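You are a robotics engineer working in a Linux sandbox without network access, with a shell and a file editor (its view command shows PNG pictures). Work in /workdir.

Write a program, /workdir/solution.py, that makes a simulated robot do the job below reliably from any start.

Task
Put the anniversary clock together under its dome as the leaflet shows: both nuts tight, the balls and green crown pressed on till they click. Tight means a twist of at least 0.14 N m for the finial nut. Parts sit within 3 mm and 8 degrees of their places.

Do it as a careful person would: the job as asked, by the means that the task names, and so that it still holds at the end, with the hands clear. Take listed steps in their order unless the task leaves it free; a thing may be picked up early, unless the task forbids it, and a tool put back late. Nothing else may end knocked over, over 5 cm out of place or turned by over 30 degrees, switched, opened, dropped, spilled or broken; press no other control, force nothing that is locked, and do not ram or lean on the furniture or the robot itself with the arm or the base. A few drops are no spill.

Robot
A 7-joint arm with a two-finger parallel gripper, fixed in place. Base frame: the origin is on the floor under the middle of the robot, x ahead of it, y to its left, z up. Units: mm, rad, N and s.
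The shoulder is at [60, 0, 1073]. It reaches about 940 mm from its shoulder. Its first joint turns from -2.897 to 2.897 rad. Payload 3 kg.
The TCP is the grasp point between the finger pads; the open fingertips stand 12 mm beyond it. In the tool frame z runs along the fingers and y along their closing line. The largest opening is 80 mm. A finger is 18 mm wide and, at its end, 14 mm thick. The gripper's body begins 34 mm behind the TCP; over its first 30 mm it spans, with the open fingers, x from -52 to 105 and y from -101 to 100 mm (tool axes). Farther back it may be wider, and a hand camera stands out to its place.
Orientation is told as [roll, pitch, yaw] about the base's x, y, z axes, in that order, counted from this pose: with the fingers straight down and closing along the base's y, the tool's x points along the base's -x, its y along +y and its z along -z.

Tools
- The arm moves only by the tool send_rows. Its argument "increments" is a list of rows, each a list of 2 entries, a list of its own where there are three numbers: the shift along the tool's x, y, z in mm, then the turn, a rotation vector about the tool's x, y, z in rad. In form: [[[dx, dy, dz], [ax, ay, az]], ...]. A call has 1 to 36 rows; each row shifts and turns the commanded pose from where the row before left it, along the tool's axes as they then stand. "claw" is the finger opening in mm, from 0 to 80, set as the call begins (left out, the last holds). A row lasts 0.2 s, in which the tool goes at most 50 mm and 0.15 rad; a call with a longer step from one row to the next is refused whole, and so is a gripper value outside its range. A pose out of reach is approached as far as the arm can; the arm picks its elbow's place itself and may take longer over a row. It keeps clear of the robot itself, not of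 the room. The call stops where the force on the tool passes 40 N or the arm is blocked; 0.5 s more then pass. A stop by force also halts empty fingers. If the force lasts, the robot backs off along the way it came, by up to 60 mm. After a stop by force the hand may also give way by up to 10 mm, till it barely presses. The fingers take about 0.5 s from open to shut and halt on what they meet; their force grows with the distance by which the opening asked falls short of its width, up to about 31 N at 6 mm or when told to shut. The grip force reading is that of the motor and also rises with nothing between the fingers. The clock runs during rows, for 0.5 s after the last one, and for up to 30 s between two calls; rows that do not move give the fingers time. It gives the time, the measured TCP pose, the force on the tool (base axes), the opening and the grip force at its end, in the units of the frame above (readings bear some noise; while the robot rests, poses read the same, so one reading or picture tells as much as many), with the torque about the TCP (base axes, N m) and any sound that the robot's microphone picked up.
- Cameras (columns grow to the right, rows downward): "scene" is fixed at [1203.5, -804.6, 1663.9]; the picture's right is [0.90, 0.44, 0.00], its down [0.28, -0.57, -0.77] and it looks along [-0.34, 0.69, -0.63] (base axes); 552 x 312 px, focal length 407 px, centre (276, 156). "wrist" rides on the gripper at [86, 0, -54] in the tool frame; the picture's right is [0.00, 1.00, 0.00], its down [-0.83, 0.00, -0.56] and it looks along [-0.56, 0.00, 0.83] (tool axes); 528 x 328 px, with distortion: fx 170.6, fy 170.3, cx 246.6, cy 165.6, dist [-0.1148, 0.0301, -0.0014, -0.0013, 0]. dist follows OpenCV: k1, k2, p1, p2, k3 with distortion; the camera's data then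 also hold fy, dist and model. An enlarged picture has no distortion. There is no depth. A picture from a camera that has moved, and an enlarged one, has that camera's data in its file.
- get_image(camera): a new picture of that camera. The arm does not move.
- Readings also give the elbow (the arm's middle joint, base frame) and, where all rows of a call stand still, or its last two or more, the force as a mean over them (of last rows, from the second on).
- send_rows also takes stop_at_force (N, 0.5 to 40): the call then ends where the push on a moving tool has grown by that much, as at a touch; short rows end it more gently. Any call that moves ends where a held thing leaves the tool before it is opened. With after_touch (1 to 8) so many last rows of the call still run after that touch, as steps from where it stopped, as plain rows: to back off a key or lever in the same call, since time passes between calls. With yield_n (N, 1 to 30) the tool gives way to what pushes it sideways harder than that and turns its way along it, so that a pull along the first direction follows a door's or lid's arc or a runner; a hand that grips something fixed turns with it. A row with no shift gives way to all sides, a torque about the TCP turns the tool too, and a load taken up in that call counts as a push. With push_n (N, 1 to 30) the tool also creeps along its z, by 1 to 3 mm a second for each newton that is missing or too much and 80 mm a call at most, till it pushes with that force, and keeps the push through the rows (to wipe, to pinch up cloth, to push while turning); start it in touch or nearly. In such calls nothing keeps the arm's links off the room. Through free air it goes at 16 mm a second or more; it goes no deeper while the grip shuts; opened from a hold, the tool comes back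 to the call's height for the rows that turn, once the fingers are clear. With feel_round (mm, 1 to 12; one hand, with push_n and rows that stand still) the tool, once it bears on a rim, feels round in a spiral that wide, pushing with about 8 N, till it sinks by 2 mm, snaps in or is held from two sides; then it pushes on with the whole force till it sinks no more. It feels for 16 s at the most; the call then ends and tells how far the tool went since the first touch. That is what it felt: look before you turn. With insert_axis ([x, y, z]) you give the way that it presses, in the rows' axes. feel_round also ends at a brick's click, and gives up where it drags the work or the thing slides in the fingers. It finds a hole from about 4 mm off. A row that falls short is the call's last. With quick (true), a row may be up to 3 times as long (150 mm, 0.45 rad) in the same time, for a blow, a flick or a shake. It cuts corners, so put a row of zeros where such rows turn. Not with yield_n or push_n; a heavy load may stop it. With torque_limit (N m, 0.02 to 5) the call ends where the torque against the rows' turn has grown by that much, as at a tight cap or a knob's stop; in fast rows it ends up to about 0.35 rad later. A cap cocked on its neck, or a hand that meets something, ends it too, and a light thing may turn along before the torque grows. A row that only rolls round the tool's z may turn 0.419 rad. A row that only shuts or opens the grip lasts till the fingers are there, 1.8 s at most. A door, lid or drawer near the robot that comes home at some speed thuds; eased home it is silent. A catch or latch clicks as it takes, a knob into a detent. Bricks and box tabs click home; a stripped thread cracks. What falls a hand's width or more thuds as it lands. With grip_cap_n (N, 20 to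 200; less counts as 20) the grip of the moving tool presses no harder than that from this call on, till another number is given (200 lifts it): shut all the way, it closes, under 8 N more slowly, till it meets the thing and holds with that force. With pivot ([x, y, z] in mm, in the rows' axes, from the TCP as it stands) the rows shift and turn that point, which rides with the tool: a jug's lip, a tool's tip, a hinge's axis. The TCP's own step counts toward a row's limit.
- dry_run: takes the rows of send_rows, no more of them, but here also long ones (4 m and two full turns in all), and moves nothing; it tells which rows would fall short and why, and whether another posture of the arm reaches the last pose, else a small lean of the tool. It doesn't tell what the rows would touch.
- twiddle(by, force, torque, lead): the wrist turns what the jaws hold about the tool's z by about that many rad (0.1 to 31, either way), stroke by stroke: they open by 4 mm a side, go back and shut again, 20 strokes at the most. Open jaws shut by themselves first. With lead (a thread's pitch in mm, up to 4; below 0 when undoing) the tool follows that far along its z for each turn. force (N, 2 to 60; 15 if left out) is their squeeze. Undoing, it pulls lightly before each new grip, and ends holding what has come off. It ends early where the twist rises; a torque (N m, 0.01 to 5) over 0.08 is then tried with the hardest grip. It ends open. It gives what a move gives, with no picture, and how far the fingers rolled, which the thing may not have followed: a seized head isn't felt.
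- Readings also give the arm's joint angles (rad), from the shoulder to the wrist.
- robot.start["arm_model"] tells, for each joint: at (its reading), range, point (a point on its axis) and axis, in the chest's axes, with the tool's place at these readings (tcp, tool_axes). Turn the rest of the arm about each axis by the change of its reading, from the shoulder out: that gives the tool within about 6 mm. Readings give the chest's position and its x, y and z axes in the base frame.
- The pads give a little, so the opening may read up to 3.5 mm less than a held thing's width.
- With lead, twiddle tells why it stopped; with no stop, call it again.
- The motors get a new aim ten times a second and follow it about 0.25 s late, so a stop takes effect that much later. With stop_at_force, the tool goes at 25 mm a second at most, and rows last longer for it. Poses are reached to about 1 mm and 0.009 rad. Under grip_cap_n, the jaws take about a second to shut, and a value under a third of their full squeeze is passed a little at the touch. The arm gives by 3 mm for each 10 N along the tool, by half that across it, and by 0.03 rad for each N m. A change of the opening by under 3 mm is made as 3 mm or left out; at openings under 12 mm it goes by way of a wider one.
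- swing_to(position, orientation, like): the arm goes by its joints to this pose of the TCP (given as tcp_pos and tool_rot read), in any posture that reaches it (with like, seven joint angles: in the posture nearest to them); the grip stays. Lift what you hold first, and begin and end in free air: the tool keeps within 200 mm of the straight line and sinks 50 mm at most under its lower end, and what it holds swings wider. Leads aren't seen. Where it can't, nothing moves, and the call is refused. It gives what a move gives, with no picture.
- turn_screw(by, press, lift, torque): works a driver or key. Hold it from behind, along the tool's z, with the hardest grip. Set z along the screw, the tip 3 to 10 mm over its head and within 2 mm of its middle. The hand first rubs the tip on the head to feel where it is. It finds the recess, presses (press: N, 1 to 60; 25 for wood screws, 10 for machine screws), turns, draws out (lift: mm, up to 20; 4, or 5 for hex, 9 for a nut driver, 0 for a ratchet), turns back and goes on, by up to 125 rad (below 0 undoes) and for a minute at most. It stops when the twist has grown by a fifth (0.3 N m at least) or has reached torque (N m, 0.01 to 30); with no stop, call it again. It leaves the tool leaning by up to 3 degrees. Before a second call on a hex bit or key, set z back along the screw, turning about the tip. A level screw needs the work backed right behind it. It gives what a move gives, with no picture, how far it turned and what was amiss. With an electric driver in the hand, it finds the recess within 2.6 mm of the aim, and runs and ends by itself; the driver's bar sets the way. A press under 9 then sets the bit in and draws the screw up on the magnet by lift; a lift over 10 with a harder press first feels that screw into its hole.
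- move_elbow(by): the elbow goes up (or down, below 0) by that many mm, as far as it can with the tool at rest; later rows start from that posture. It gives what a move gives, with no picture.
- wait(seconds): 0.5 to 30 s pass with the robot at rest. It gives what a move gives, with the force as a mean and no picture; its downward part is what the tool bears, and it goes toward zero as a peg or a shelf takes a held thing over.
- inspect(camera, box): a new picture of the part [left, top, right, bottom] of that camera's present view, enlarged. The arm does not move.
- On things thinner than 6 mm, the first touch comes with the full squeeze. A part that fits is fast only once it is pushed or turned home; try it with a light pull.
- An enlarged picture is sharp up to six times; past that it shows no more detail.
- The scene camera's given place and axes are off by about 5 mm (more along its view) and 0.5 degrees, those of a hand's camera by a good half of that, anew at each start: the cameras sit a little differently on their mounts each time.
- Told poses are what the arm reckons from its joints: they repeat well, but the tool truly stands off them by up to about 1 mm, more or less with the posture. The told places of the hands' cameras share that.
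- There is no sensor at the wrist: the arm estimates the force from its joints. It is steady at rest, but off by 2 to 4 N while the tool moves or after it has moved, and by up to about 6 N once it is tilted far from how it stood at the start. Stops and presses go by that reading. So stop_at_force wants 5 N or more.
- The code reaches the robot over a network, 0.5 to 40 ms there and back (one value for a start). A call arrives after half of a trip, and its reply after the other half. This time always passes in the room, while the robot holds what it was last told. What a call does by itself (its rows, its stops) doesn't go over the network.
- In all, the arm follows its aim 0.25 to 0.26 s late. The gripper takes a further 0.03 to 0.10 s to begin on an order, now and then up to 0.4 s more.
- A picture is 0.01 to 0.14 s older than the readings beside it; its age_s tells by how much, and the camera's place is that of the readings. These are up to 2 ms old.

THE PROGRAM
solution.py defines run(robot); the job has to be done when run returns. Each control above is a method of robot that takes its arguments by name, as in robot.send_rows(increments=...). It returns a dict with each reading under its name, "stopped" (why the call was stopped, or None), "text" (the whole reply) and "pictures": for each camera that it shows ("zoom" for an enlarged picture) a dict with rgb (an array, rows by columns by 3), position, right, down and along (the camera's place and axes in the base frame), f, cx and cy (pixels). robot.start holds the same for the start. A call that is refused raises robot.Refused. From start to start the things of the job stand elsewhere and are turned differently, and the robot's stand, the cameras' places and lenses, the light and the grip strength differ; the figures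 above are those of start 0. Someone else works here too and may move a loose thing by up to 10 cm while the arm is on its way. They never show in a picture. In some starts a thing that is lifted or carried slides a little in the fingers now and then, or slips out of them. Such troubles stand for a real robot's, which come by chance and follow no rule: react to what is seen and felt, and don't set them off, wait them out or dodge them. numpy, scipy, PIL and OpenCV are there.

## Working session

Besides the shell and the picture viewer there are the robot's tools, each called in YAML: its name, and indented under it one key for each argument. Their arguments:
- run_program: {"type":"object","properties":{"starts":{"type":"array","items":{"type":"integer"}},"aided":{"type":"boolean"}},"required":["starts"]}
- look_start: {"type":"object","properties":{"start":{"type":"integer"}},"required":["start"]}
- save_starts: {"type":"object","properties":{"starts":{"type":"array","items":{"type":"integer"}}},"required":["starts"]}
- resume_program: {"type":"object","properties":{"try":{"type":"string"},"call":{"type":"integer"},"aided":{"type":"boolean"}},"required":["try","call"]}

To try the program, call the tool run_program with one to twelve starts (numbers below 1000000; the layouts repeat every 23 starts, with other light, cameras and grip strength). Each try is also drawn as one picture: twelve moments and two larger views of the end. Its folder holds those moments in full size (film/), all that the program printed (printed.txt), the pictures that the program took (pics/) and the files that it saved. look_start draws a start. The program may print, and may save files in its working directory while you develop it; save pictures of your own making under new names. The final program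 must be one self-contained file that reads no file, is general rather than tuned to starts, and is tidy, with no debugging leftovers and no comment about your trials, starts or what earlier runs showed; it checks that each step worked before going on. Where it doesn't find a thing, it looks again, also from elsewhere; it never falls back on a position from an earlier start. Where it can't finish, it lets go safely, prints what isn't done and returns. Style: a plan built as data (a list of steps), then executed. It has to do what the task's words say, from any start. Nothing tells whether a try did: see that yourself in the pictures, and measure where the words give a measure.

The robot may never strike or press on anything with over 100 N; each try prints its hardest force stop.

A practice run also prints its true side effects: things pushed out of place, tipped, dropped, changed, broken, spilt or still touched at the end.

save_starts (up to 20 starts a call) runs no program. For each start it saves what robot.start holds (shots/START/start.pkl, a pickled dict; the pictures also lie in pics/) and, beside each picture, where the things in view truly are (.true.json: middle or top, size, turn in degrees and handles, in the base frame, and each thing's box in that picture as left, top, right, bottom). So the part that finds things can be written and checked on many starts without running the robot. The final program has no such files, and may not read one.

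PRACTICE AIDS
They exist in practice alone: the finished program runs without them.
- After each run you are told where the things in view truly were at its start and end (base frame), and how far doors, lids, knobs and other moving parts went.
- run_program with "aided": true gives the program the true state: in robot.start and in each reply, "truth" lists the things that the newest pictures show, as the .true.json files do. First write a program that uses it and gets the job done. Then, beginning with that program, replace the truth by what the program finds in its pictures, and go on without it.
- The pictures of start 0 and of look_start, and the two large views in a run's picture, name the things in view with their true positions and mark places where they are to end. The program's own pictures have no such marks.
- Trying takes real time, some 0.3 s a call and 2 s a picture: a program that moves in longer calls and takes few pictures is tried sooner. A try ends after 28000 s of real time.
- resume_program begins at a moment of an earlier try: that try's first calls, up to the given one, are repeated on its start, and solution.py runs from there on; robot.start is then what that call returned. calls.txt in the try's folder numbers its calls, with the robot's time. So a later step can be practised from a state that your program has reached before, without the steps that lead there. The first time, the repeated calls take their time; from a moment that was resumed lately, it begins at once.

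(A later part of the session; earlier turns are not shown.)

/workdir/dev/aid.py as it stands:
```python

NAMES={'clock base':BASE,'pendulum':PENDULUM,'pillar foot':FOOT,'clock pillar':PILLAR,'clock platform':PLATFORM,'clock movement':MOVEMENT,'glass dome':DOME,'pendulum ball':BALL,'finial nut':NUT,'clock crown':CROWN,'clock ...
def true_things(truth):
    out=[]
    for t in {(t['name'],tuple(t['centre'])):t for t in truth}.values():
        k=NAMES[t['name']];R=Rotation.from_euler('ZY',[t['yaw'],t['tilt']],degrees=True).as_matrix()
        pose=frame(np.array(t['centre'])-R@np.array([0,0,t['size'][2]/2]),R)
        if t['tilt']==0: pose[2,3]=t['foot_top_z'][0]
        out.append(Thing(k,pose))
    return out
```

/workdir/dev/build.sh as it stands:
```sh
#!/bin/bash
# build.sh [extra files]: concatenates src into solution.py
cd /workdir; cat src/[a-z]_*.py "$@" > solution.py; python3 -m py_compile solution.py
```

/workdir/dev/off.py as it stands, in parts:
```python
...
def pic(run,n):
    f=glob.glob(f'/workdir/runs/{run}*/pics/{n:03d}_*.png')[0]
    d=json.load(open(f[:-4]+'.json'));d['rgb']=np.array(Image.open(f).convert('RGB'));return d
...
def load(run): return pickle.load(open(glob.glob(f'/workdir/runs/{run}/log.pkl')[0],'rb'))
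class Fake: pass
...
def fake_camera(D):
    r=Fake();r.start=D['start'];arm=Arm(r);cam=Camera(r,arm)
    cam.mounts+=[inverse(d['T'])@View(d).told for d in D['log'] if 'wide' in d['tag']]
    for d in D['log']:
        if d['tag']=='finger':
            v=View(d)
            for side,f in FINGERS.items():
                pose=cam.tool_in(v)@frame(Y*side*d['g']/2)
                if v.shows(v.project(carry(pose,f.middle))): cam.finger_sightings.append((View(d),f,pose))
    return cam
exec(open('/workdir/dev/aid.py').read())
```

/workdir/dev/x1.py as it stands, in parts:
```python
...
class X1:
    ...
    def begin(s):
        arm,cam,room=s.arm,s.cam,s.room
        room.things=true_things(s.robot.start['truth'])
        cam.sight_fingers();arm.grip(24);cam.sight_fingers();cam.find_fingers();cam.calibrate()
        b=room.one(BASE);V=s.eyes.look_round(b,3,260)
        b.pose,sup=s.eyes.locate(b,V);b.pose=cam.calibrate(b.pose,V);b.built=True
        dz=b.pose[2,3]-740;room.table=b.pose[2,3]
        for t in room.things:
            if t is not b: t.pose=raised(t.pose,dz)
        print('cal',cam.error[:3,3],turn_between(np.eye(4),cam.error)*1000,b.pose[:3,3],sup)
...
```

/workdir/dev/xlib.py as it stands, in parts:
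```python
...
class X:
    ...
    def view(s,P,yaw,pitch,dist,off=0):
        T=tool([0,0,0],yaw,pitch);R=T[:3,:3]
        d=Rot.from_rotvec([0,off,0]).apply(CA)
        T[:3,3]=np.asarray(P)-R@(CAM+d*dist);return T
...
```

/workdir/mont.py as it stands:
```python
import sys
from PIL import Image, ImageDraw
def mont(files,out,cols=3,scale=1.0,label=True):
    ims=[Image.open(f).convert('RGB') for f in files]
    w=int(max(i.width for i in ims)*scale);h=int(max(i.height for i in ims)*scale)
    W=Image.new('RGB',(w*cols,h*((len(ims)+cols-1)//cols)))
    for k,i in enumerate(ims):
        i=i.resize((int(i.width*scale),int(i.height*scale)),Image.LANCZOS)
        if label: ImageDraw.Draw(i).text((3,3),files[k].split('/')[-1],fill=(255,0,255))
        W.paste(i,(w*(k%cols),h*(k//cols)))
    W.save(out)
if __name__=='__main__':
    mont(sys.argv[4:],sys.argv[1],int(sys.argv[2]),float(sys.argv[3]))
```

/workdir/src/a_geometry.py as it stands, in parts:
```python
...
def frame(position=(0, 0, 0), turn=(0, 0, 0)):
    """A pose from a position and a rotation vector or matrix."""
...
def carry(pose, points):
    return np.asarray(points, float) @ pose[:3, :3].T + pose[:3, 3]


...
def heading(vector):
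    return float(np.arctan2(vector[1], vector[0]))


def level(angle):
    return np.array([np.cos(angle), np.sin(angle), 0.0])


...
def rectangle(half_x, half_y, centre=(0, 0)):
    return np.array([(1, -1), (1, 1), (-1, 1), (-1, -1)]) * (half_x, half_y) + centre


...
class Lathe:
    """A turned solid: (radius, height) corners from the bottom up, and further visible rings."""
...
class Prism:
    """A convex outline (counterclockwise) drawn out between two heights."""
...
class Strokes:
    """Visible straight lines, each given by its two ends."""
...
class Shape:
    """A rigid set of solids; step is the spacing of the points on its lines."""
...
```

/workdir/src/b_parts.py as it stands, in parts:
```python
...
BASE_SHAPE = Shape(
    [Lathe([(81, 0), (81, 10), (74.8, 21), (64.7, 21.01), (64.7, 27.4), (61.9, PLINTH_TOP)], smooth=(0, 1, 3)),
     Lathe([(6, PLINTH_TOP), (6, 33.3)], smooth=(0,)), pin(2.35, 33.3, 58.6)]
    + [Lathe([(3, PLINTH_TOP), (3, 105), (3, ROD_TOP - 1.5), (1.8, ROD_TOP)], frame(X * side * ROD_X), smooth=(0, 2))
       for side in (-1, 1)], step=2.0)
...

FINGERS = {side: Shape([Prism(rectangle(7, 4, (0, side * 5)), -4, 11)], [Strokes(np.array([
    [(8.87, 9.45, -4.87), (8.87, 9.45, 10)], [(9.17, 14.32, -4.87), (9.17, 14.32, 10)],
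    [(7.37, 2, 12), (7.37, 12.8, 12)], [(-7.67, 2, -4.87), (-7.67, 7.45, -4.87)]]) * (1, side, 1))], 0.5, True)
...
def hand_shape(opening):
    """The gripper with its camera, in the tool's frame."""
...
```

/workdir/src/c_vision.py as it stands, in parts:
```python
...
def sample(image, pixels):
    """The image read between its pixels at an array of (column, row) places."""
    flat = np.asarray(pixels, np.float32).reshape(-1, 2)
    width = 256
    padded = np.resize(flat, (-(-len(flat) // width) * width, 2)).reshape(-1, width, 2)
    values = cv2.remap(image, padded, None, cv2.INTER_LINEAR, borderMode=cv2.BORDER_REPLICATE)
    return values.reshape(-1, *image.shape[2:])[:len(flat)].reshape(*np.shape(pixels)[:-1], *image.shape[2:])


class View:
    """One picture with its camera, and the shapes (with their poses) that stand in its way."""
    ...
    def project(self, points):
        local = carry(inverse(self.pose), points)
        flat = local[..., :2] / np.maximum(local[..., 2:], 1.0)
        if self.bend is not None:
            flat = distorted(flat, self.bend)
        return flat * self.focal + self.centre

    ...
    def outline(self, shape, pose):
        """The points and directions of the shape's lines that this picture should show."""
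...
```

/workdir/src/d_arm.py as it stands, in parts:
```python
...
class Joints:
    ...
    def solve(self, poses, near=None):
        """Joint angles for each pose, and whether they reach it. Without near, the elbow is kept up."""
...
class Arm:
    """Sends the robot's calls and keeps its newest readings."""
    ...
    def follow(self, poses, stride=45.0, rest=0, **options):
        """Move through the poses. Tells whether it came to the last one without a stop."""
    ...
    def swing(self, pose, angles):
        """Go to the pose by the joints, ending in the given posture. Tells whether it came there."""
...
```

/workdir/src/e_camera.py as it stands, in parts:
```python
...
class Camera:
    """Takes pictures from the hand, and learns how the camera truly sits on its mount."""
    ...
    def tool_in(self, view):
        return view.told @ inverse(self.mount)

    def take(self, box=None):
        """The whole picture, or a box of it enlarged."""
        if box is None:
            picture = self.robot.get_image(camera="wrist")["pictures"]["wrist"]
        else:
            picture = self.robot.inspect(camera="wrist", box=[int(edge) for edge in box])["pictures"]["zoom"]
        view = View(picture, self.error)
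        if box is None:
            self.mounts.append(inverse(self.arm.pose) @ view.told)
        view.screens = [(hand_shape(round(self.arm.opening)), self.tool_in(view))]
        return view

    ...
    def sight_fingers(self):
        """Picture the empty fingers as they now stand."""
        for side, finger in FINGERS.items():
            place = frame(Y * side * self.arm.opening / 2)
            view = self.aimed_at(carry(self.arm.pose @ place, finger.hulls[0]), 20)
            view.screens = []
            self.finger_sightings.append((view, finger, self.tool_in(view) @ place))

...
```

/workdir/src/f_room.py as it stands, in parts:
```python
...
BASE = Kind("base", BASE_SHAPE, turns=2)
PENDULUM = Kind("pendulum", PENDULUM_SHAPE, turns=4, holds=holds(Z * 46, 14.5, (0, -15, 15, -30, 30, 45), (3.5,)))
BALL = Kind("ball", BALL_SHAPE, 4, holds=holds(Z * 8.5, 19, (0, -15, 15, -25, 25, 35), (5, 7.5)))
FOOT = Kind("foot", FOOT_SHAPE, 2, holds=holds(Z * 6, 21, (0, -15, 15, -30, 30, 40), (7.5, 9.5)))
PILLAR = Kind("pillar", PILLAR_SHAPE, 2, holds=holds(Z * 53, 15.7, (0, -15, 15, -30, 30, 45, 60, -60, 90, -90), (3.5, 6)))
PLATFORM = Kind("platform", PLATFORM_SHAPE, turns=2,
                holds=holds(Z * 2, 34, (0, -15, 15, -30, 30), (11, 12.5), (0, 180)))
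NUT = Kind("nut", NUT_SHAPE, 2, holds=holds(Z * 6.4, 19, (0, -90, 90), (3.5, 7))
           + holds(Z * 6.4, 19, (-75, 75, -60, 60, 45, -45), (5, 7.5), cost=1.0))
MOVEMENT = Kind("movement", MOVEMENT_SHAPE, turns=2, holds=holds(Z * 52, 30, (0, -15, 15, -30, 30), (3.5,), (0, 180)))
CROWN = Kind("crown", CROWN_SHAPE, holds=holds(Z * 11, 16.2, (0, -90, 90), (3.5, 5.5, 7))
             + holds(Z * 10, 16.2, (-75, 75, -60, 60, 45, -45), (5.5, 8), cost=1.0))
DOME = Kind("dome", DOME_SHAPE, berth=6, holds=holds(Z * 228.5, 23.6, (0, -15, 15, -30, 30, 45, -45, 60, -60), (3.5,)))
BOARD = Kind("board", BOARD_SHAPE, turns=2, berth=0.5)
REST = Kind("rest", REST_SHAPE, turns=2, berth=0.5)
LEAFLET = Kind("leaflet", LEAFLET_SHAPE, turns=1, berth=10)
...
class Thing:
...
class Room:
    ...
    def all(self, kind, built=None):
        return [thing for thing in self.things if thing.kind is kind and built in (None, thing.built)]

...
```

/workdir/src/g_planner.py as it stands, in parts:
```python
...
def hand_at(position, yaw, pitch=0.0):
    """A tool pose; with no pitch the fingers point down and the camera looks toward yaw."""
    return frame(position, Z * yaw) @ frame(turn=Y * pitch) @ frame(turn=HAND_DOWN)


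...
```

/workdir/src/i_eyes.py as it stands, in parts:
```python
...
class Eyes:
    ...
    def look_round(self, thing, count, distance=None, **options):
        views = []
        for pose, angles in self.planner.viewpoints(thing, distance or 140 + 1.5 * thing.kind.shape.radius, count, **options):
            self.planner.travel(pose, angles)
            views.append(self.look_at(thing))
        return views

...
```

View /workdir/pics/m.png

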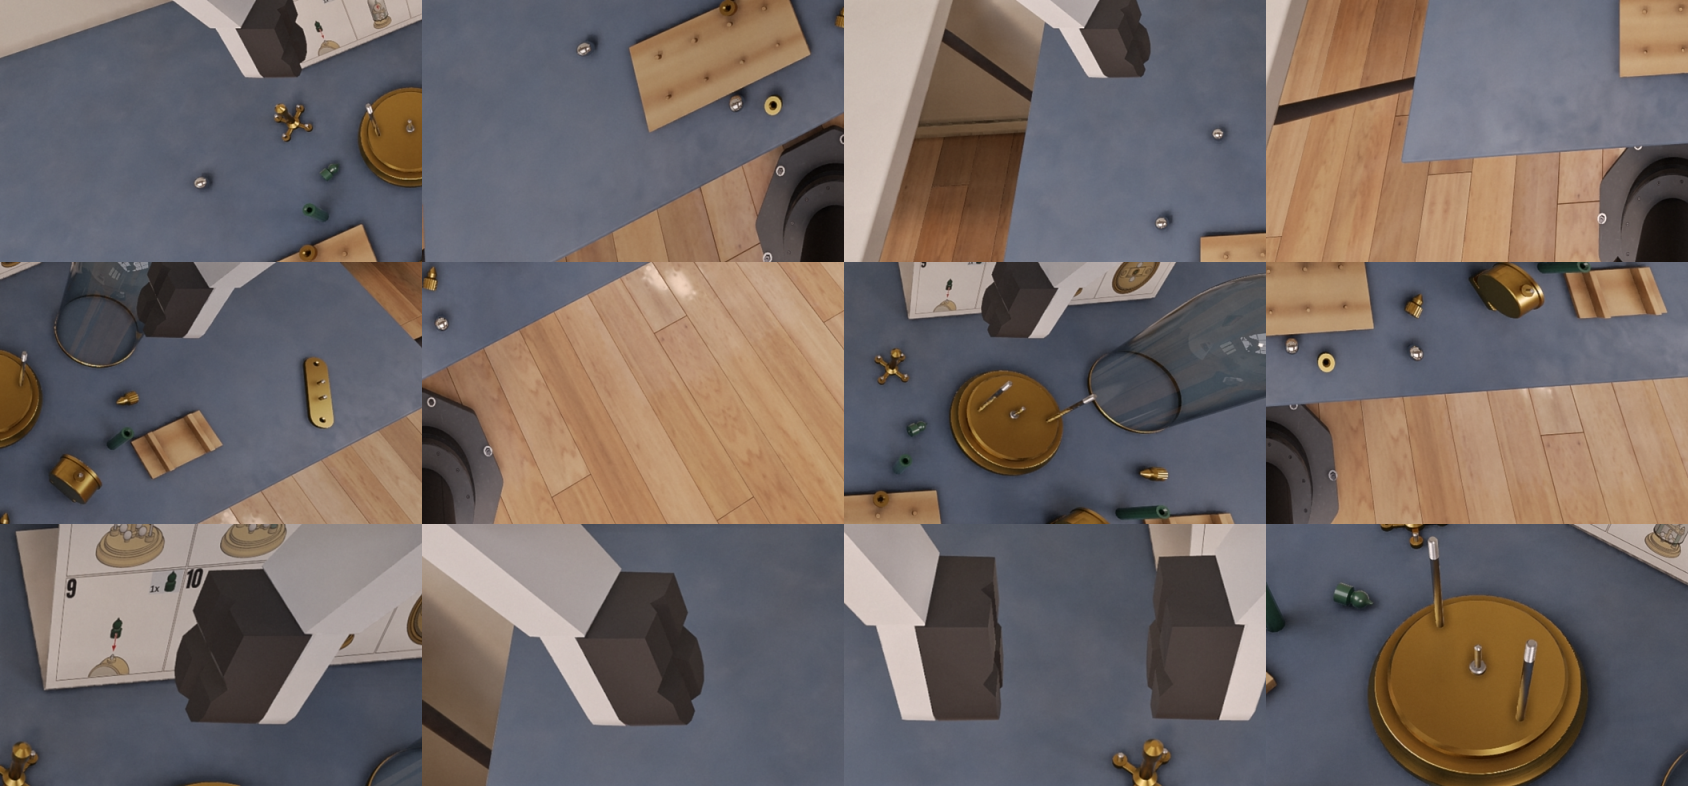

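```bash
cd /workdir/dev && ls ../runs/011_start5/pics | grep png; python3 - <<'E'
from off import *
d=pickle.load(open(f'../shots/5/start.pkl','rb'));r=Fake();r.start=d
arm=Arm(r);cam=Camera(r,arm)
for n in (2,3,4,5,6,7,8):
    try: p=pic('011',n)
    except Exception as e: print(n,'none');continue
    v=View(p);T=cam.tool_in(v)
    print(n,p['rgb'].shape,p['f'],p['cx'],p['cy'],T[:3,3],v.project(carry(T,[[0,-47,3],[0,47,3],[0,-19,3],[0,19,3]])).round().tolist(),v.project(np.array([580,199,801.])))
E
```

```text
000_scene.png
000_wrist.png
001_zoom.png
002_zoom.png
004_zoom.png
005_zoom.png
007_zoom.png
011_zoom.png
014_zoom.png
2 (328, 528, 3) 635.6 -52.6 -106.7 [ 493.69  -66.71 1038.89] [[-368.0, 156.0], [258.0, 157.0], [-181.0, 156.0], [72.0, 156.0]] [ 446.77 -146.94]
3 none
4 (328, 528, 3) 664.3 399.7 -115.8 [ 493.56  -66.73 1038.74] [[70.0, 159.0], [725.0, 159.0], [265.0, 159.0], [530.0, 159.0]] [ 921.67 -157.31]
5 (328, 528, 3) 662.4 140.0 -115.4 [ 493.56  -66.73 1038.74] [[-188.0, 158.0], [464.0, 159.0], [6.0, 159.0], [270.0, 159.0]] [ 660.47 -156.8 ]
6 none
7 (328, 528, 3) 420.5 264.6 245.8 [544.59 186.12 975.73] [[56.0, 419.0], [470.0, 420.0], [179.0, 419.0], [347.0, 420.0]] [263.97 203.93]
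8 none
```

```bash
cd /workdir/dev && python3 - <<'E'
from off import *
d=pickle.load(open(f'../shots/5/start.pkl','rb'));r=Fake();r.start=d
arm=Arm(r);cam=Camera(r,arm)
B=frame([580,199,740],Z*np.radians(85))
for n in (7,11,14):
    p=pic('011',n)
    v=View(p);T=cam.tool_in(v)
    a=len(v.outline(BASE_SHAPE,B)[0]);v.screens=[(hand_shape(24),T)]
    print(n,p['f'],p['cx'],p['cy'],T[:3,3],T[:3,2],v.project(np.array([580,199,801.])),a,len(v.outline(BASE_SHAPE,B)[0]))
E
```

```text
7 420.5 264.6 245.8 [544.59 186.12 975.73] [-0. -0. -1.] [263.97 203.93] 900 0
11 418.2 263.2 246.8 [614.53 212.82 974.86] [-0. -0. -1.] [263.05 204.06] 900 0
14 357.0 264.1 230.1 [611.43 117.35 955.95] [-0.11  0.27 -0.96] [263.45 195.1 ] 877 0
```

```bash
cd /workdir && python3 - <<'E'
p='src/b_parts.py';s=open(p).read()
i=s.index('\nFINGERS = {side')
s=s[:i]+'''

def across_hand(outline, low, high):
    """A solid with an (x, z) outline in the tool's frame, between two places on the closing line."""
    return Prism(outline, -max(low, high), -min(low, high), frame(turn=X * np.pi / 2))


def finger_solids(side, face):
    tip = [(-9, -6), (9, -6), (9, 10.5), (7.5, 12), (-7.5, 12), (-9, 10.5)]
    return [across_hand(outline, side * (face + inner), side * (face + outer)) for outline, inner, outer in (
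        (tip, 0, 14.5), (rectangle(10, 4.5, (0, -10.5)), 9, 21), (rectangle(11, 9.5, (0, -24.5)), 11, 26))]


FINGERS = {side: Shape(finger_solids(side, 0)) for side in (-1, 1)}
FINGER_LINES = {side: Shape([Prism(rectangle(7, 4, (0, side * 5)), -4, 11)], [Strokes(np.array([
    [(8.87, 9.45, -4.87), (8.87, 9.45, 10)], [(9.17, 14.32, -4.87), (9.17, 14.32, 10)],
    [(7.37, 2, 12), (7.37, 12.8, 12)], [(-7.67, 2, -4.87), (-7.67, 7.45, -4.87)]]) * (1, side, 1))], 0.5, True)
    for side in (-1, 1)}
PALM = Shape([across_hand([(-29, -112), (29, -112), (24.5, -70), (20.5, -45), (15.5, -34), (-15.5, -34),
                           (-20.5, -45), (-24.5, -70)], -102, 102)])


@functools.cache
def hand_shape(opening):
    """The gripper with its camera, in the tool's frame."""
    return Shape(PALM.solids + finger_solids(-1, opening / 2) + finger_solids(1, opening / 2) + [
        Prism(rectangle(11, 15, (-41, 0)), -84, -45),
        across_hand([(90, -83), (110, -68), (94, -47), (74, -61)], -15, 15),
        across_hand([(28, -99), (82, -76), (78, -65), (24, -88)], -6, 6),
        Lathe([(45, -200), (45, -108)]), Prism(rectangle(36, 30, (0, -62)), -152, -108)])
'''
open(p,'w').write(s)
p='src/e_camera.py';s=open(p).read()
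s=s.replace('''        view.screens = [(hand_shape(round(self.arm.opening)), self.tool_in(view))]
''','''        tool = self.tool_in(view)
        view.screens = [(PALM, tool)] + [(finger, tool @ frame(Y * side * self.arm.opening / 2))
                                         for side, finger in FINGERS.items()]
''')
s=s.replace("for side, finger in FINGERS.items():\n            place","for side, finger in FINGER_LINES.items():\n            place")
open(p,'w').write(s)
p='src/c_vision.py';s=open(p).read()
s=s.replace("padded = np.resize(flat, (-(-len(flat) // width) * width, 2))","padded = np.resize(flat, ((len(flat) // width + 1) * width, 2))")
open(p,'w').write(s)
E
sed -i 's/in FINGERS.items()/in FINGER_LINES.items()/' dev/off.py
dev/build.sh dev/aid.py dev/x1.py dev/x2.py
```

```text
(no output)
```

run_program:
  starts: [5]
  aided: true

```text
start 5: the program ran to its end; ended at 288 s after 250 calls; force stops 2, the hardest at 45 N; side effects: none; picture: runs/012_start5/film.png
truly, at the start (base frame, mm): clock base middle [580.0, 199.0, 801.0], turned 85.0 degrees; pendulum middle [518.0, 408.0, 769.0], turned -107.0 degrees; pillar foot middle [602.0, 315.0, 746.0], turned 174.0 degrees; clock pillar middle [278.0, 394.0, 771.0], turned -13.0 degrees; pillar foot middle [451.0, 299.0, 746.0], turned 17.0 degrees; clock pillar middle [621.0, 460.0, 771.0], turned 78.0 degrees; clock platform middle [520.0, -83.0, 747.0], turned -53.0 degrees; clock movement middle [361.0, -266.0, 781.0], turned 60.0 degrees; glass dome middle [569.0, -256.0, 860.0], turned 63.0 degrees; pendulum ball middle [415.0, 567.0, 749.0], turned -149.0 degrees; pendulum ball middle [320.0, 533.0, 749.0], turned -101.0 degrees; pendulum ball middle [404.0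, 266.0, 749.0], turned -138.0 degrees; pendulum ball middle [376.0, 113.0, 749.0], turned 10.0 degrees; finial nut middle [325.0, -194.0, 749.0], turned 88.0 degrees; finial nut middle [493.0, 18.0, 749.0], turned 169.0 degrees; clock crown middle [667.0, 476.0, 748.0], turned 82.0 degrees
truly, at the end (base frame, mm): clock base middle [580.0, 199.0, 801.0], turned 85.0 degrees; pendulum middle [580.0, 198.0, 804.0], turned -98.0 degrees; pillar foot middle [452.0, 289.0, 746.0], turned 25.0 degrees; clock pillar middle [585.0, 246.0, 802.0], turned 69.0 degrees; clock platform middle [581.0, 198.0, 840.0], turned 85.0 degrees; clock movement middle [361.0, -266.0, 781.0], turned 60.0 degrees; glass dome middle [569.0, -256.0, 860.0], turned 63.0 degrees; pendulum ball middle [423.0, 577.0, 749.0], turned -150.0 degrees; pendulum ball middle [318.0, 533.0, 749.0], turned -100.0 degrees; pendulum ball middle [404.0, 266.0, 749.0], turned -138.0 degrees; pendulum ball middle [376.0, 113.0, 749.0], turned 10.0 degrees; finial nut middle [531.0, -55.0, 749.0], turned -62.0 degrees; finial nut middle [585.0, 246.0, 871.0], turned 100.0 degrees; clock parts board middle [401.0, 441.0, 749.0], turned -90.0 degrees; clock leaflet middle [836.0, 184.0, 873.0], turned -88.0 degrees; platform rest middle [370.0, 10.0, 749.0], turned -90.0 degrees
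-0.04] 0.85
   above stop None F [-0.3 -0.6 -1.2] w 33.8 36.0 [ 0.56  0.25 -0.34  0.03  0.   -0.15] {}
   down -3 stop None F [-0.8 -0.3 -0.3] w 33.8 35.6 [-0.04 -0.05 -3.14  0.03  0.   -0.09] {}
   back stop None F [-1.  -0.4  1.2] w 47.8 0.1  {}
   after [-1.42 -1.76 -1.07  0.    0.    0.99] 0.26
   truth [([581.0, 198.0, 840.0], 85.0, 0, [833.0, 847.0])]
nut seen [ 1.34 -0.11  0.75  0.5  -0.02 -0.2 ] 0.72
   hover [-0.53  0.26 -0.82 -0.01 -0.    0.04] 0.65 tilt 0.0
   at stop None F [-0.5 -0.4  1.6] w 32.8 0.0 [-0.53 -0.02  0.12  0.15 -0.   -0.06] {}
   shut stop None F [-0.68 -0.37  2.01] w 17.8 36.4 [-0.53 -0.02  0.12  0.15 -0.   -0.06] {}
   lifted stop None F [-0.7  0.   1.1] w 17.8 36.3  {}
   held [ 0.36  0.28  0.08 -0.   -0.36 -0.23] [ 6.72 -0.25  3.69] 0.57
   held [-0.08  0.1   0.04 -0.    0.06 -0.  ] 0.56
   carrier [-2.1  -3.14  0.05  0.    0.    2.34] -0.01
   above stop None F [ 3.2 -4.5  6.5] w 17.8 36.0 [ 0.28  0.03 -0.25 -0.04  0.06 -0.02] {}
   down -8 stop stopped in row 8: the force on the tool changed by as much as was asked; the commanded pose now lies on the row's line, as far along as the tool got F [ 2.6 -4.3  6.9] w 17.8 36.2 [ 0.08 -0.07  4.45 -0.05  0.04  0.04] {}
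   back stop None F [ 1.3 -4.7  6.2] w 32.8 0.0  {}
   after [-1.91 -2.82  0.11  0.    0.    0.  ] 0.02
   truth [([531.0, -55.0, 749.0], -62.0, 90, [736.0, 761.0]), ([493.0, 18.0, 749.0], 169.0, 90, [740.0, 759.0])]
nut seen [ 0.58  0.73  0.45  0.1   0.48 -0.06] 0.72
   hover [-0.2  -0.2  -0.27 -0.09 -0.41 -0.5 ] 0.64 tilt 0.0
   at stop None F [-0.8 -0.5  0.9] w 32.6 0.0 [ 0.07 -0.06  0.02 -0.07  0.23  0.16] {}
   shut stop None F [-1.06 -0.31  1.27] w 17.8 35.8 [ 0.07 -0.06  0.22 -0.07  0.23  0.16] {}
   lifted stop None F [-0.8 -0.4 -0.4] w 17.8 36.2  {}
   held [ 1.08 -0.05 -0.02  0.01  0.18 -0.24] [-5.26 -0.02  3.67] 0.72
   held [ 1.53  0.   -0.64  0.    1.08  0.02] 0.69
   carrier [ 2.51  2.24  0.22  0.    0.   -1.48] 0.28
   above stop None F [ 1.2 -6.5  0.5] w 17.8 36.1 [-0.19 -0.43 -0.1  -0.01  0.18  0.08] {}
   down -8 stop stopped in row 10: the force on the tool changed by as much as was asked; the commanded pose now lies on the row's line, as far along as the tool got F [ 0.7 -6.1  1.8] w 17.8 35.2 [-0.09  0.87  1.7  -0.01  0.18  0.08] {}
   back stop None F [ 0.6 -7.9  1.7] w 32.8 0.2  {}
   after [-0.57  2.01 -0.65  0.    0.    0.  ] 0.68
   truth [([531.0, -55.0, 749.0], -62.0, 90, [736.0, 761.0]), ([585.0, 246.0, 871.0], 100.0, 0, [856.0, 886.0])]
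```

```bash
cd /workdir && cut -c1-230 runs/012_start5/printed.txt | sed 's/the commanded pose now lies.*got//; s/the force on the tool changed by as much as was asked/TOUCH/' | head -118; ls runs/012_start5 | head -50 | tr '\n' ' '
```

```text
cal [-1.71  0.03 -0.31] [-4.04  1.18  1.67] [580.19 198.71 739.8 ] 0.7932443130545378
pendulum seen [ 0.51  0.01 -0.02  0.    0.   -0.31] 0.78
   hover [-0.01  0.03  0.03  0.    0.   -0.01] 0.78 tilt 0.0
   at stop None F [-0.9 -1.3  1.5] w 28.0 0.1 [ 0.4  -0.14  0.3  -0.05  0.1   0.12] {}
   shut stop None F [-0.97 -1.26  1.42] w 14.2 36.1 [ 0.3  -0.14  0.1  -0.05  0.1   0.12] {}
   lifted stop None F [-1.  -0.1  0.6] w 14.2 36.3  {}
   held [-0.22 -0.22  0.61 -0.09 -0.3  -0.06] [-0.48 -0.12 50.21] 0.69
   held [-0.04  0.01  0.04 -0.04 -0.25 -0.02] 0.65
   carrier [0.34 0.11 0.25 0.   0.   0.71] 0.74
   above stop None F [ 0.1  0.  -0.6] w 14.2 36.2 [-0.37 -0.32 -0.    0.09  0.31 -0.25] {}
   down 15 stop None F [-0.3  0.5 -0.4] w 14.2 35.9 [-0.27 -0.12 15.2   0.09  0.31 -0.25] {}
   down -4 stop stopped in row 10: TOUCH;  F [-1.1 -1.4  1.8] w 14.2 36.1 [-0.07 -0.02  0.8   0.09  0.31 -0
clock: 36.8
tcp_pos: [580.4, 198.7, 824.4]
tool_rot: [0.003, 0.005, 2.262]
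force: [-1.1, -1.4, 1.8]
wrist_torque: [0.1, 0.0, 0.08]
grip_width: 14.2
grip_force: 36.1
joint angles: [0.353, 0.435, 0.012, 2.19, -0.024, 0.518, -1.876]
elbow: [255.1, 73.0, 1325.1]
joints allow a turn about the tool's z of: [4.712, -2.443]
chest position: [0.2, 0.1, 1073.0]
chest axes: [[1.0, 0.0, 0.0], [0.0, 1.0, 0.0], [0.0, 0.0, 1.0]]
stopped in row 10: TOUCH;  ['stopped', 'text', 'clock', 'tcp_pos', 'tool_rot', 'force', 'wrist_torque', 'gr
   back stop None F [-0.7  0.3  0.6] w 28.2 0.0  {}
   after [-0.5   0.28  0.98  0.    0.   -0.25] 0.55
   truth [([580.0, 199.0, 804.0], -95.0, 0, [775.0, 833.0])]
ball seen [0.3  0.48 0.43 0.   0.   0.  ] 0.92
   hover [ 0.11 -0.09  0.41  0.    0.    0.  ] 0.79 tilt 15.0
   at stop stopped in row 5: the force on the tool passed its limit at 40 N (the readings are from after the stop); the commanded pose is now the measured one F [-1.9  0.3  2.3] w 33.3 0.1 [-2.16 -1.49  8.82 -0.15 -0.01 -0.04] {}
   shut stop None F [-1.49 -0.54  3.7 ] w 0.0 26.5 [-2.26 -1.79  9.22 -0.15 -0.01 -0.04] {}
   lifted stop None F [-0.6  0.4  1.3] w 0.0 26.7  {}
   held [-3.06  0.02 -2.58 -0.   -0.   -0.  ] [-4.84  0.35 22.77] 0.33
   held [-3.5 -0.  -3.   0.  -0.  -0. ] 0.0
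   carrier [-0.51  0.19  0.66  0.    0.   -0.28] 0.5
   above stop None F [-2.4 -0.1  1.5] w 0.0 26.7 [ 0.09 -0.06  0.23 -0.   -0.    0.08] {}
   down -3 stop stopped in row 15: TOUCH;  F [-2.5 -1.7  1.7] w 0.0 27.4 [-0.61 -0.36  1.73 -0.01  0.06  0.
   down -3 stop None F [-6.2 -2.7 12.7] w 0.0 26.6 [-0.41  0.64  1.53  0.11  0.02 -0.29] {}
   down -6 stop None F [-8.9 -3.7 20.1] w 0.0 26.9 [-0.41  0.74  1.43  0.13 -0.1  -0.29] {}
   down -9 stop stopped in row 11: the force on the tool passed its limit at 45 N (the readings are from after the stop); the commanded pose is now the measured one F [-4.7 -0.7  6.8] w 0.0 26.7 [-0.11  1.64  1.73  0.36 -0.17 -0.2
clock: 67.8
tcp_pos: [556.9, 204.0, 801.8]
tool_rot: [-0.004, 0.264, -2.981]
force: [-4.7, -0.7, 6.8]
wrist_torque: [0.1, -0.14, 0.14]
grip_width: 0.0
grip_force: 26.7
joint angles: [0.325, 0.445, -0.005, 2.375, -0.55, 0.07, -2.438]
elbow: [260.1, 66.9, 1322.9]
joints allow a turn about the tool's z of: [5.934, -1.571]
chest position: [-0.0, 0.1, 1073.0]
chest axes: [[1.0, 0.0, 0.0002], [0.0, 1.0, 0.0], [-0.0002, 0.0, 1.0]]
stops so far: 2, the hardest at 45 N
stopped in row 11: the force on the tool passed its limit at 45 N (the readings are from after the stop); the commanded pose is now the measured one
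   back stop None F [-0.4  0.3 -0.3] w 33.0 0.0  {}
   after [ 0.66 -0.66  0.03  0.    0.    0.  ] 0.11
   truth [([423.0, 577.0, 749.0], -150.0, 0, [740.0, 758.0]), ([320.0, 533.0, 749.0], -101.0, 0, [740.0, 758.0]), ([404.0, 266.0, 749.0], -138.0, 0, [740.0, 758.0]), ([376.0, 113.0, 749.0], 10.0, 0, [740.0, 758.0])]
ball seen [0.38 1.04 0.05 0.   0.   0.  ] 0.79
   hover [-0.43 -0.11 -0.74  0.    0.    0.  ] 0.77 tilt 15.0
   at stop stopped in row 5: TOUCH;  F [-1.4 -2.   2.7] w 33.0 0.9 [ 1.1   1.72 10.35 -0.11  0.06 -0.08] {}
   shut stop None F [-0.23 -1.5   7.07] w 0.0 27.8 [ 2.1   4.02 13.75  0.14  0.05 -0.11] {}
   lifted stop None F [-0.4 -2.   0.2] w 0.0 27.9  {}
   held [-1.87  0.01 -3.86  0.    0.    0.  ] [-0.54 -0.05 26.32] 0.0
   held [-3.39 -0.01 -1.84  0.    0.    0.  ] 0.24
   carrier [ 0.05 -0.3  -0.22  0.    0.   -2.82] 0.61
   above stop None F [ 0.1 -0.5  1.9] w 0.0 27.8 [-0.17  0.01  0.37 -0.22  0.03  0.2 ] {}
   down -3 stop None F [ 0.2 -0.7  2.9] w 0.0 27.8 [ 0.53  0.01 -2.83 -0.2   0.15  0.2 ] {}
   down -3 stop None F [ 0.55 -0.7   2.79] w 0.0 27.7 [ 0.53  0.01 -2.83 -0.2   0.15  0.2 ] {}
   down -6 stop None F [-0.6 -1.   7.9] w 0.0 27.8 [ 1.03  0.11 -3.13 -0.2   0.15  0.31] {}
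   down -9 stop None F [-0.7 -0.8 15.1] w 0.0 27.8 [ 1.93  0.21 -3.13 -0.11  0.02  0.28] {}
clock: 97.1
tcp_pos: [617.7, 193.6, 798.1]
tool_rot: [0.0, -0.26, 3.0]
force: [-0.7, -0.8, 15.1]
wrist_torque: [0.25, 0.1, 0.07]
grip_width: 0.0
grip_force: 27.8
joint angles: [0.279, 0.646, 0.031, 1.848, 0.12, 0.887, -2.78]
elbow: [304.9, 73.1, 1276.1]
joints allow a turn about the tool's z of: [5.411, -1.396]
chest position: [-0.1, -0.0, 1073.0]
chest axes: [[1.0, 0.0, 0.0003], [0.0, 1.0, 0.0001], [-0.0003, -0.0001, 1.0]]
stops so far: 2, the hardest at 45 N
   back stop None F [-0.1 -2.1  1.8] w 33.0 0.0  {}
   after [0.28 0.66 0.09 0.   0.   0.  ] 0.25
   truth [([423.0, 577.0, 749.0], -150.0, 0, [740.0, 758.0]), ([318.0, 533.0, 749.0], -100.0, 0, [740.0, 758.0]), ([404.0, 266.0, 749.0], -138.0, 0, [740.0, 758.0]), ([376.0, 113.0, 749.0], 10.0, 0, [740.0, 758.0])]
foot seen [ 0.19  0.69 -0.62  0.    0.    0.  ] 0.89
   hover [-0.03 -0.19 -0.16  0.    0.    0.  ] 0.89 tilt 0.0
   at stop None F [-0.3 -0.5  2. ] w 36.0 0.1 [-0.16 -0.2  -0.21  0.05 -0.1   0.01] {}
   shut stop None F [-0.45 -0.79  1.91] w 19.4 36.2 [-0.16 -0.3  -0.21  0.05 -0.1   0.01] {}
   lifted stop stopped in row 5: the held thing left the tool; the commanded pose is now the measured one F [-0.3 -0.6  1.5] w 0.0 28.4  {}
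   held [ 3.94 -0.   -3.    0.01 19.43 -0.  ] [ 3.7   0.2  10.29] 0.48
   held [ 5.04 -0.01  0.48  0.06 19.88 -0.03] 0.85
   carrier [-0.16 -0.39 -0.17  0.    0.   -0.25] 0.8
   above stop None F [-2.1 -0.4  0.3] w 0.0 27.9 [ 0.02 -0.22  0.15  0.08  0.14  0.08] {}
   down 0 stop stopped in row 4: TOUCH;  F [-5.3 -1.5  3.8] w 0.0 28.7 [-0.48  0.58 32.25  0.28 -0.24  0.08
   back stop None F [ 0.1 -0.3 -0.3] w 35.0 0.1  {}
   after [ 2.48 -2.28 -0.08  0.    0.    0.  ] -0.1
   truth [([603.0, 315.0, 746.0], 179.0, 0, [740.0, 752.0]), ([451.0, 299.0, 746.0], 17.0, 0, [740.0, 752.0])]
foot seen [-0.11  0.34 -0.51  0.    0.    0.  ] 0.9
   hover [-0.    0.19  0.04  0.    0.    0.  ] 0.91 tilt 0.0
   at stop stopped in row 5: TOUCH;  F [-1.1 -1.3  0.6] w 35.0 0.1 [-0.19  0.28 10.57  0.05  0.12 -0.08] {}
   shut stop None F [-1.1  -1.43  0.96] w 18.4 35.8 [-0.29  0.18 10.57 -0.    0.11 -0.08] {}
   lifted stop stopped in row 2: the held thing left the tool; the commanded pose is now the measured one F [-0.5 -0.7  0.7] w 0.0 28.7  {}
   held [ -8.35  -0.01  -4.63   0.01 -11.58   0.  ] [-8.02  0.18 19.44] 0.22
   held [ -4.49  -0.    -2.89   0.   -11.37  -0.  ] 0.0
   carrier [ 0.25  0.74  0.05  0.    0.   -0.33] 0.83
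   above stop None F [-1.3  0.   1.1] w 0.0 27.5 [-0.54 -0.29  0.47 -0.26 -0.06  0.24] {}
   down 0 stop stopped in row 8: TOUCH;  F [-1.  -0.8  1.3] w 0.0 28.2 [-0.54 -0.59 25.57 -0.25  0.05  0.24
   back stop None F [-1.6  0.1  0.7] w 35.0 0.1  {}
   after [ 2.09 -0.59  0.03  0.    0.    0.  ] 0.1
   truth [([603.0, 315.0, 746.0], 179.0, 0, [740.0, 752.0]), ([452.0, 289.0, 746.0], 25.0, 0, [740.0, 752.0])]
pillar seen [0.35 0.35 0.05 0.   0.   0.  ] 0.91
   hover [-0.16 -0.02 -0.38  0.    0.    0.  ] 0.9 tilt 0.0
   at stop None F [-0.8 -0.7  0.7] w 30.1 0.1 [-0.19 -0.44  0.34 -0.25  0.04 -0.2 ] {}
   shut stop None F [-0.85 -0.79  0.5 ] w 15.4 36.1 [-0.19 -0.44  0.34 -0.25  0.04 -0.2 ] {}
   lifted stop None F [-0.6 -1.1  1. ] w 15.4 36.3  {}
calls.txt film film.png o001_pendulum_hover.png o002_pendulum_held.png o003_base_carrier.png o004_pendulum_after.png o005_ball_hover.png o006_ball_held.png o007_pendulum_carrier.png o008_ball_after.png o009_ball_hover.png o010_ball_held.png o011_pendulum_carrier.png o012_ball_after.png o013_foot_hover.png o014_foot_held.png o015_base_carrier.png o016_foot_after.png o017_foot_hover.png o018_foot_held.png o019_base_carrier.png o020_foot_after.png o021_pillar_hover.png o022_pillar_held.png o023_base_carrier.png o024_pillar_after.png o025_pillar_hover.png o026_pillar_held.png o027_base_carrier.png o028_pillar_after.png o029_platform_hover.png o030_platform_held.png o031_base_carrier.png o032_platform_after.png o033_nut_hover.png o034_nut_held.png o035_platform_carrier.png o036_nut_after.png o037_nut_hover.png o038_nut_held.png o039_platform_carrier.png o040_nut_after.png pics printed.txt solution.py 
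```

```bash
cd /workdir && R=runs/012_start5 && python3 mont.py pics/m.png 3 1 $R/o002* $R/o004* $R/o013* $R/o022* $R/o030* $R/o031* $R/o034* $R/o038* $R/o040* && cut -c1-200 $R/printed.txt | sed 's/the commanded pose now lies.*got//; s/the force on the tool changed by as much as was asked/TOUCH/' | sed -n 119,152p
```

```text
   held [-0.25 -0.02  0.57  0.12 -0.48  0.  ] [-0.84 -0.44 57.41] 0.89
   held [ 0.36  1.07 -0.23 -0.9   0.02 -0.  ] 0.83
   carrier [-0.13 -0.61 -0.12  0.    0.    0.03] 0.77
   above stop None F [-0.2 -0.6  0.5] w 15.4 35.8 [-0.15  0.1   0.02 -0.22  0.06 -0.21] {}
   down 65 stop None F [-0.9  1.8  0.7] w 15.4 36.5 [ 0.15 -0.3  65.22 -0.07  0.13 -0.09] {}
   down -3 stop None F [-2.5  3.7  3.3] w 15.4 35.9 [ 0.45 -0.8  -1.88  0.04  0.09  0.02] {}
   back stop None F [-1.   0.6 -0.4] w 29.3 0.0  {}
   after [ 0.58  0.34 -0.13  0.    0.    0.  ] 0.49
   truth [([576.0, 150.0, 802.0], -49.0, 0, [771.0, 833.0]), ([621.0, 460.0, 771.0], 78.0, 0, [740.0, 802.0])]
pillar seen [ 0.17 -0.32  0.06  0.    0.    0.  ] 0.9
   hover [-0.09  0.38 -0.67  0.    0.    0.  ] 0.86 tilt 0.0
   at stop None F [-0.6 -0.3  1.6] w 29.3 0.2 [ 0.22 -0.66  0.11  0.    0.    0.  ] {}
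   shut stop None F [-0.63 -0.14  1.67] w 16.0 35.9 [ 0.22 -0.66  0.31  0.    0.    0.  ] {}
   lifted stop None F [-0.6 -0.4  0.4] w 16.0 35.7  {}
   held [-1.52 -0.47  2.87  0.25  1.86  0.11] [-1.69  0.2  59.68] 0.63
   held [ 0.94 -0.17 -1.2   0.05  1.01  0.07] 0.73
   carrier [-0.08  0.26  0.51  0.    0.    0.34] 0.77
   above stop None F [-1.8 -1.1  1.4] w 16.0 36.6 [ 0.08 -0.26  0.02 -0.18  0.11 -0.22] {}
   down 65 stop None F [-0.7 -0.6  1. ] w 16.0 36.2 [ 0.48  0.24 65.82 -0.18  0.11 -0.22] {}
   down -3 stop stopped in row 7: TOUCH;  F [1.3 2.6 1.7] w 16.0 36.0 [ 1.08 
   back stop None F [-0.5 -0.7  1.7] w 30.1 0.0  {}
   after [-1.95 -1.47 -0.48  0.    0.    0.  ] 0.49
   truth [([576.0, 150.0, 802.0], -49.0, 0, [771.0, 833.0]), ([585.0, 246.0, 802.0], 69.0, 0, [771.0, 833.0])]
platform seen [ 0.11 -0.28  0.73  0.    0.    0.33] 0.85
   hover [ 0.1   0.12 -0.42  0.    0.    0.12] 0.84 tilt 0.0
   at stop None F [-1.4 -1.4  1.6] w 48.0 0.0 [ 0.09  0.07  0.2  -0.18 -0.14  0.06] {}
   shut stop None F [-1.58 -1.54  1.73] w 33.8 35.8 [ 0.09  0.07  0.3  -0.18 -0.14  0.06] {}
   lifted stop None F [-0.6 -1.2 -0.8] w 33.8 36.6  {}
   held [-0.11  0.19  1.17 -0.17 -1.19  0.04] [-0.05  0.08 14.47] 0.8
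   held [ 0.05 -0.    0.33  0.28  0.24 -0.03] 0.74
   carrier [ 0.1  -0.25 -0.27  0.    0.   -0.04] 0.85
   above stop None F [-0.3 -0.6 -1.2] w 33.8 36.0 [ 0.56  0.25 -0.34  0.03  0.   -0.15] {}
   down -3 stop None F [-0.8 -0.3 -0.3] w 33.8 35.6 [-0.04 -0.05 -3.14  0.03  0.   -0.09] {}
   back stop None F [-1.  -0.4  1.2] w 47.8 0.1  {}
```

View /workdir/pics/m.png

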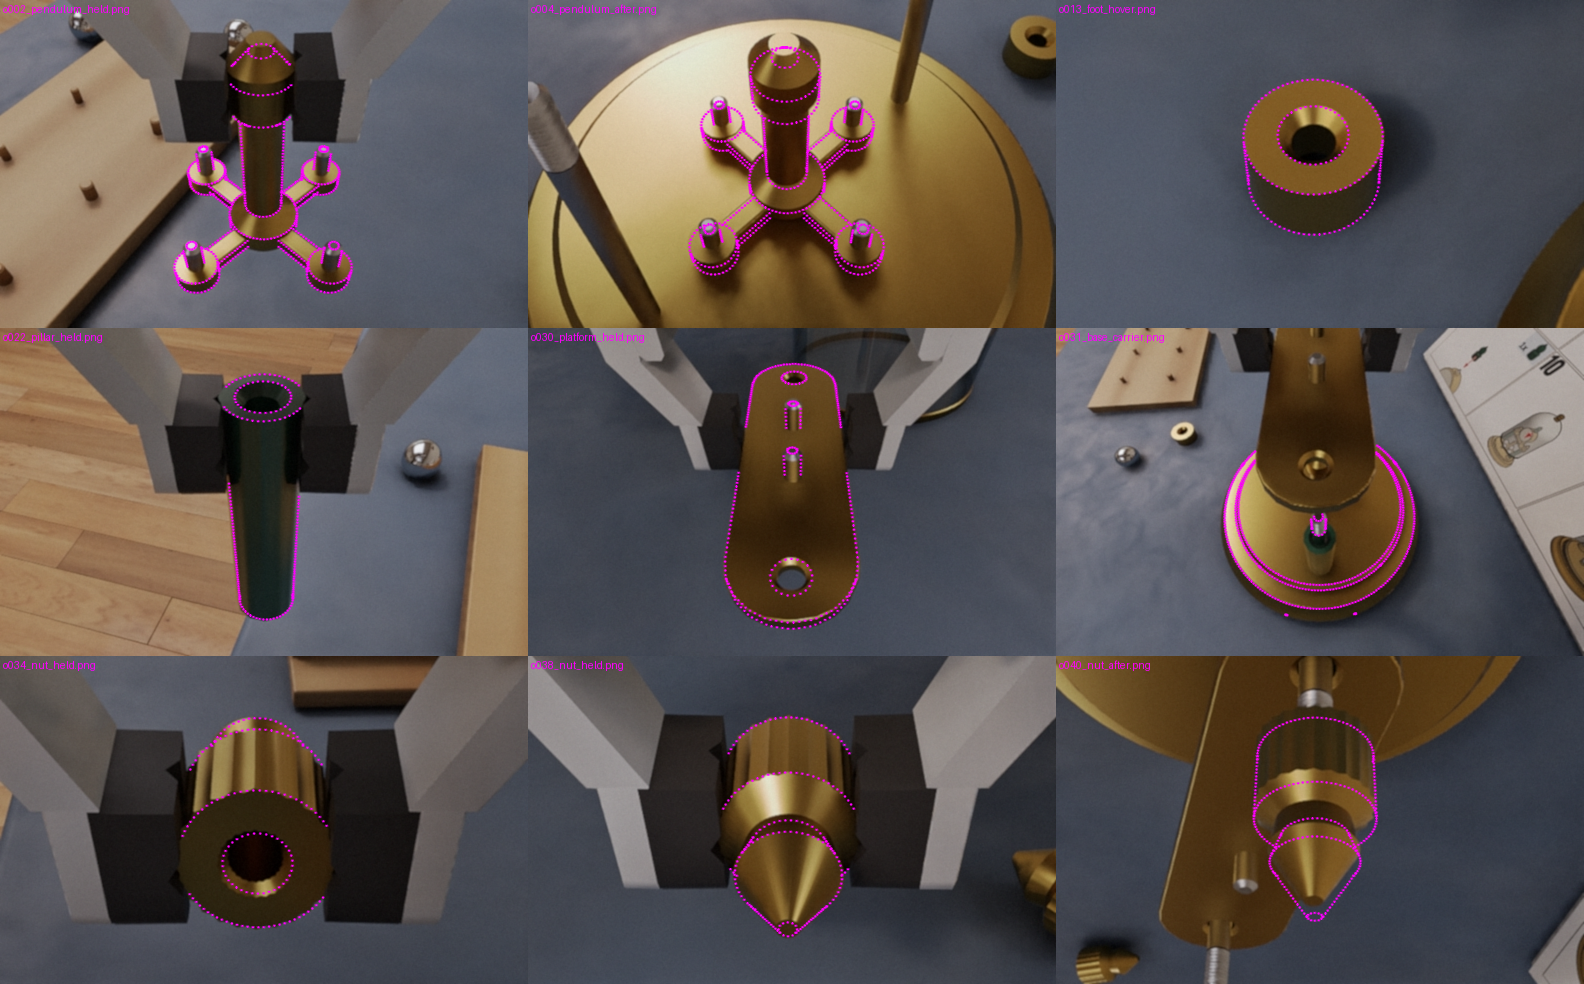

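```bash
cd /workdir
python3 - <<'E'
p='/workdir/dev/aid.py';s=open(p).read()
s=s.replace("'platform rest':REST}","'platform rest':REST,'clock leaflet':LEAFLET}")
s=s.replace("        out.append(Thing(k,pose))","        if k is LEAFLET: pose=frame(t['centre'],Z*np.radians(t['yaw']))@frame(-k.shape.middle)\n        out.append(Thing(k,pose))")
open(p,'w').write(s)
p='/workdir/dev/x1.py';s=open(p).read()
s=s.replace("""        room.things=true_things(s.robot.start['truth'])
""","""        T=list(s.robot.start['truth']);b=[t for t in T if t['name']=='clock base'][0]['centre']
        up=arm.pose.copy();up[2,3]=1130;arm.follow([up])
        a=heading(np.array(b)-(60,0,0));P=hand_at(level(a)*560+(60,0,1130),a,0.2);arm.swing(P,arm.joints.solve(P)[0][0])
        T+=s.robot.get_image(camera='scene')['truth']+s.robot.get_image(camera='wrist')['truth']
        room.things=true_things(T);print(len(room.things),[t for t in T if NAMES[t['name']] in(LEAFLET,REST,BOARD)][-3:])
""")
open(p,'w').write(s)
E
cat > dev/x3.py <<'E'

def run(robot):
    x=X1(robot);x.begin();room=x.room;out={}
    for k in (BASE,PENDULUM,MOVEMENT,PLATFORM,CROWN,NUT,FOOT,PILLAR,BALL,DOME,BOARD,REST,LEAFLET):
        th=room.all(k)[0]
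        V=x.eyes.look_round(th,4 if k is not LEAFLET else 2,110+1.5*k.shape.radius,pitches=(-0.45,-0.1,0.3))
        for v in V: v.fields={};v.tones=None;v.screens=v.screens[:3];v.screens=[p for _,p in v.screens]
        out[k.name]=(th.pose,[v.__dict__ for v in V])
    pickle.dump(dict(out=out,table=room.table,error=x.cam.error),open('log.pkl','wb'))
E
dev/build.sh dev/aid.py dev/x1.py dev/x3.py
```

```text
(no output)
```

run_program:
  starts: [11]
  aided: true

```text
start 11: the program crashed; ended at 227 s after 159 calls; force stops 0; side effects: ac pillar1 broken; picture: runs/013_start11/film.png
truly, at the start (base frame, mm): clock base middle [499.0, 503.0, 801.0], turned -60.0 degrees; pendulum middle [288.0, 419.0, 769.0], turned 79.0 degrees; pillar foot middle [72.0, 561.0, 746.0], turned -140.0 degrees; clock pillar middle [187.0, 698.0, 771.0], turned -92.0 degrees; pillar foot middle [412.0, 614.0, 746.0], turned -145.0 degrees; clock pillar middle [27.0, 584.0, 771.0], turned 1.0 degrees; clock platform middle [600.0, 264.0, 747.0], turned -63.0 degrees; clock movement middle [622.0, 370.0, 781.0], turned 77.0 degrees; glass dome middle [712.0, 138.0, 860.0], turned -51.0 degrees; pendulum ball middle [43.0, 630.0, 749.0], turned 145.0 degrees; pendulum ball middle [387.0, 574.0, 749.0], turned 0.0 degrees; pendulum ball middle [375.0, 308.0, 749.0], turned 162.0 degrees; pendulum ball middle [146.0, 450.0, 749.0], turned -17.0 degrees; finial nut middle [386.0, 400.0, 749.0], turned -133.0 degrees; finial nut middle [519.0, 158.0, 749.0], turned -149.0 degrees; clock crown middle [373.0, 443.0, 748.0], turned -113.0 degrees
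truly, at the end (base frame, mm): clock base middle [499.0, 503.0, 801.0], turned -60.0 degrees; pendulum middle [288.0, 419.0, 769.0], turned 79.0 degrees; pillar foot middle [72.0, 561.0, 746.0], turned -140.0 degrees; clock pillar middle [187.0, 698.0, 771.0], turned -92.0 degrees; pillar foot middle [412.0, 614.0, 746.0], turned -145.0 degrees; clock pillar middle [3321.0, -14691.0, -59974.0], turned 5.0 degrees; clock platform middle [600.0, 264.0, 747.0], turned -63.0 degrees; clock movement middle [622.0, 370.0, 781.0], turned 77.0 degrees; glass dome middle [712.0, 138.0, 860.0], turned -51.0 degrees; pendulum ball middle [387.0, 574.0, 749.0], turned 0.0 degrees; pendulum ball middle [375.0, 308.0, 749.0], turned 162.0 degrees; pendulum ball middle [146.0, 450.0, 749.0], turned -17.0 degrees; finial nut middle [386.0, 400.0, 749.0], turned -133.0 degrees; finial nut middle [519.0, 158.0, 749.0], turned -149.0 degrees; clock crown middle [373.0, 443.0, 748.0], turned -113.0 degrees; platform rest middle [467.0, 269.0, 749.0], turned -45.0 degrees
16 []
cal [-0.48  1.52 -1.94] [-0.38  1.3   3.  ] [498.73 502.49 739.55] 0.8251001338859627
Traceback (most recent call last):
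  File "solution.py", line 1232, in run
    th=room.all(k)[0]
       ~~~~~~~~~~~^^^
IndexError: list index out of range
```

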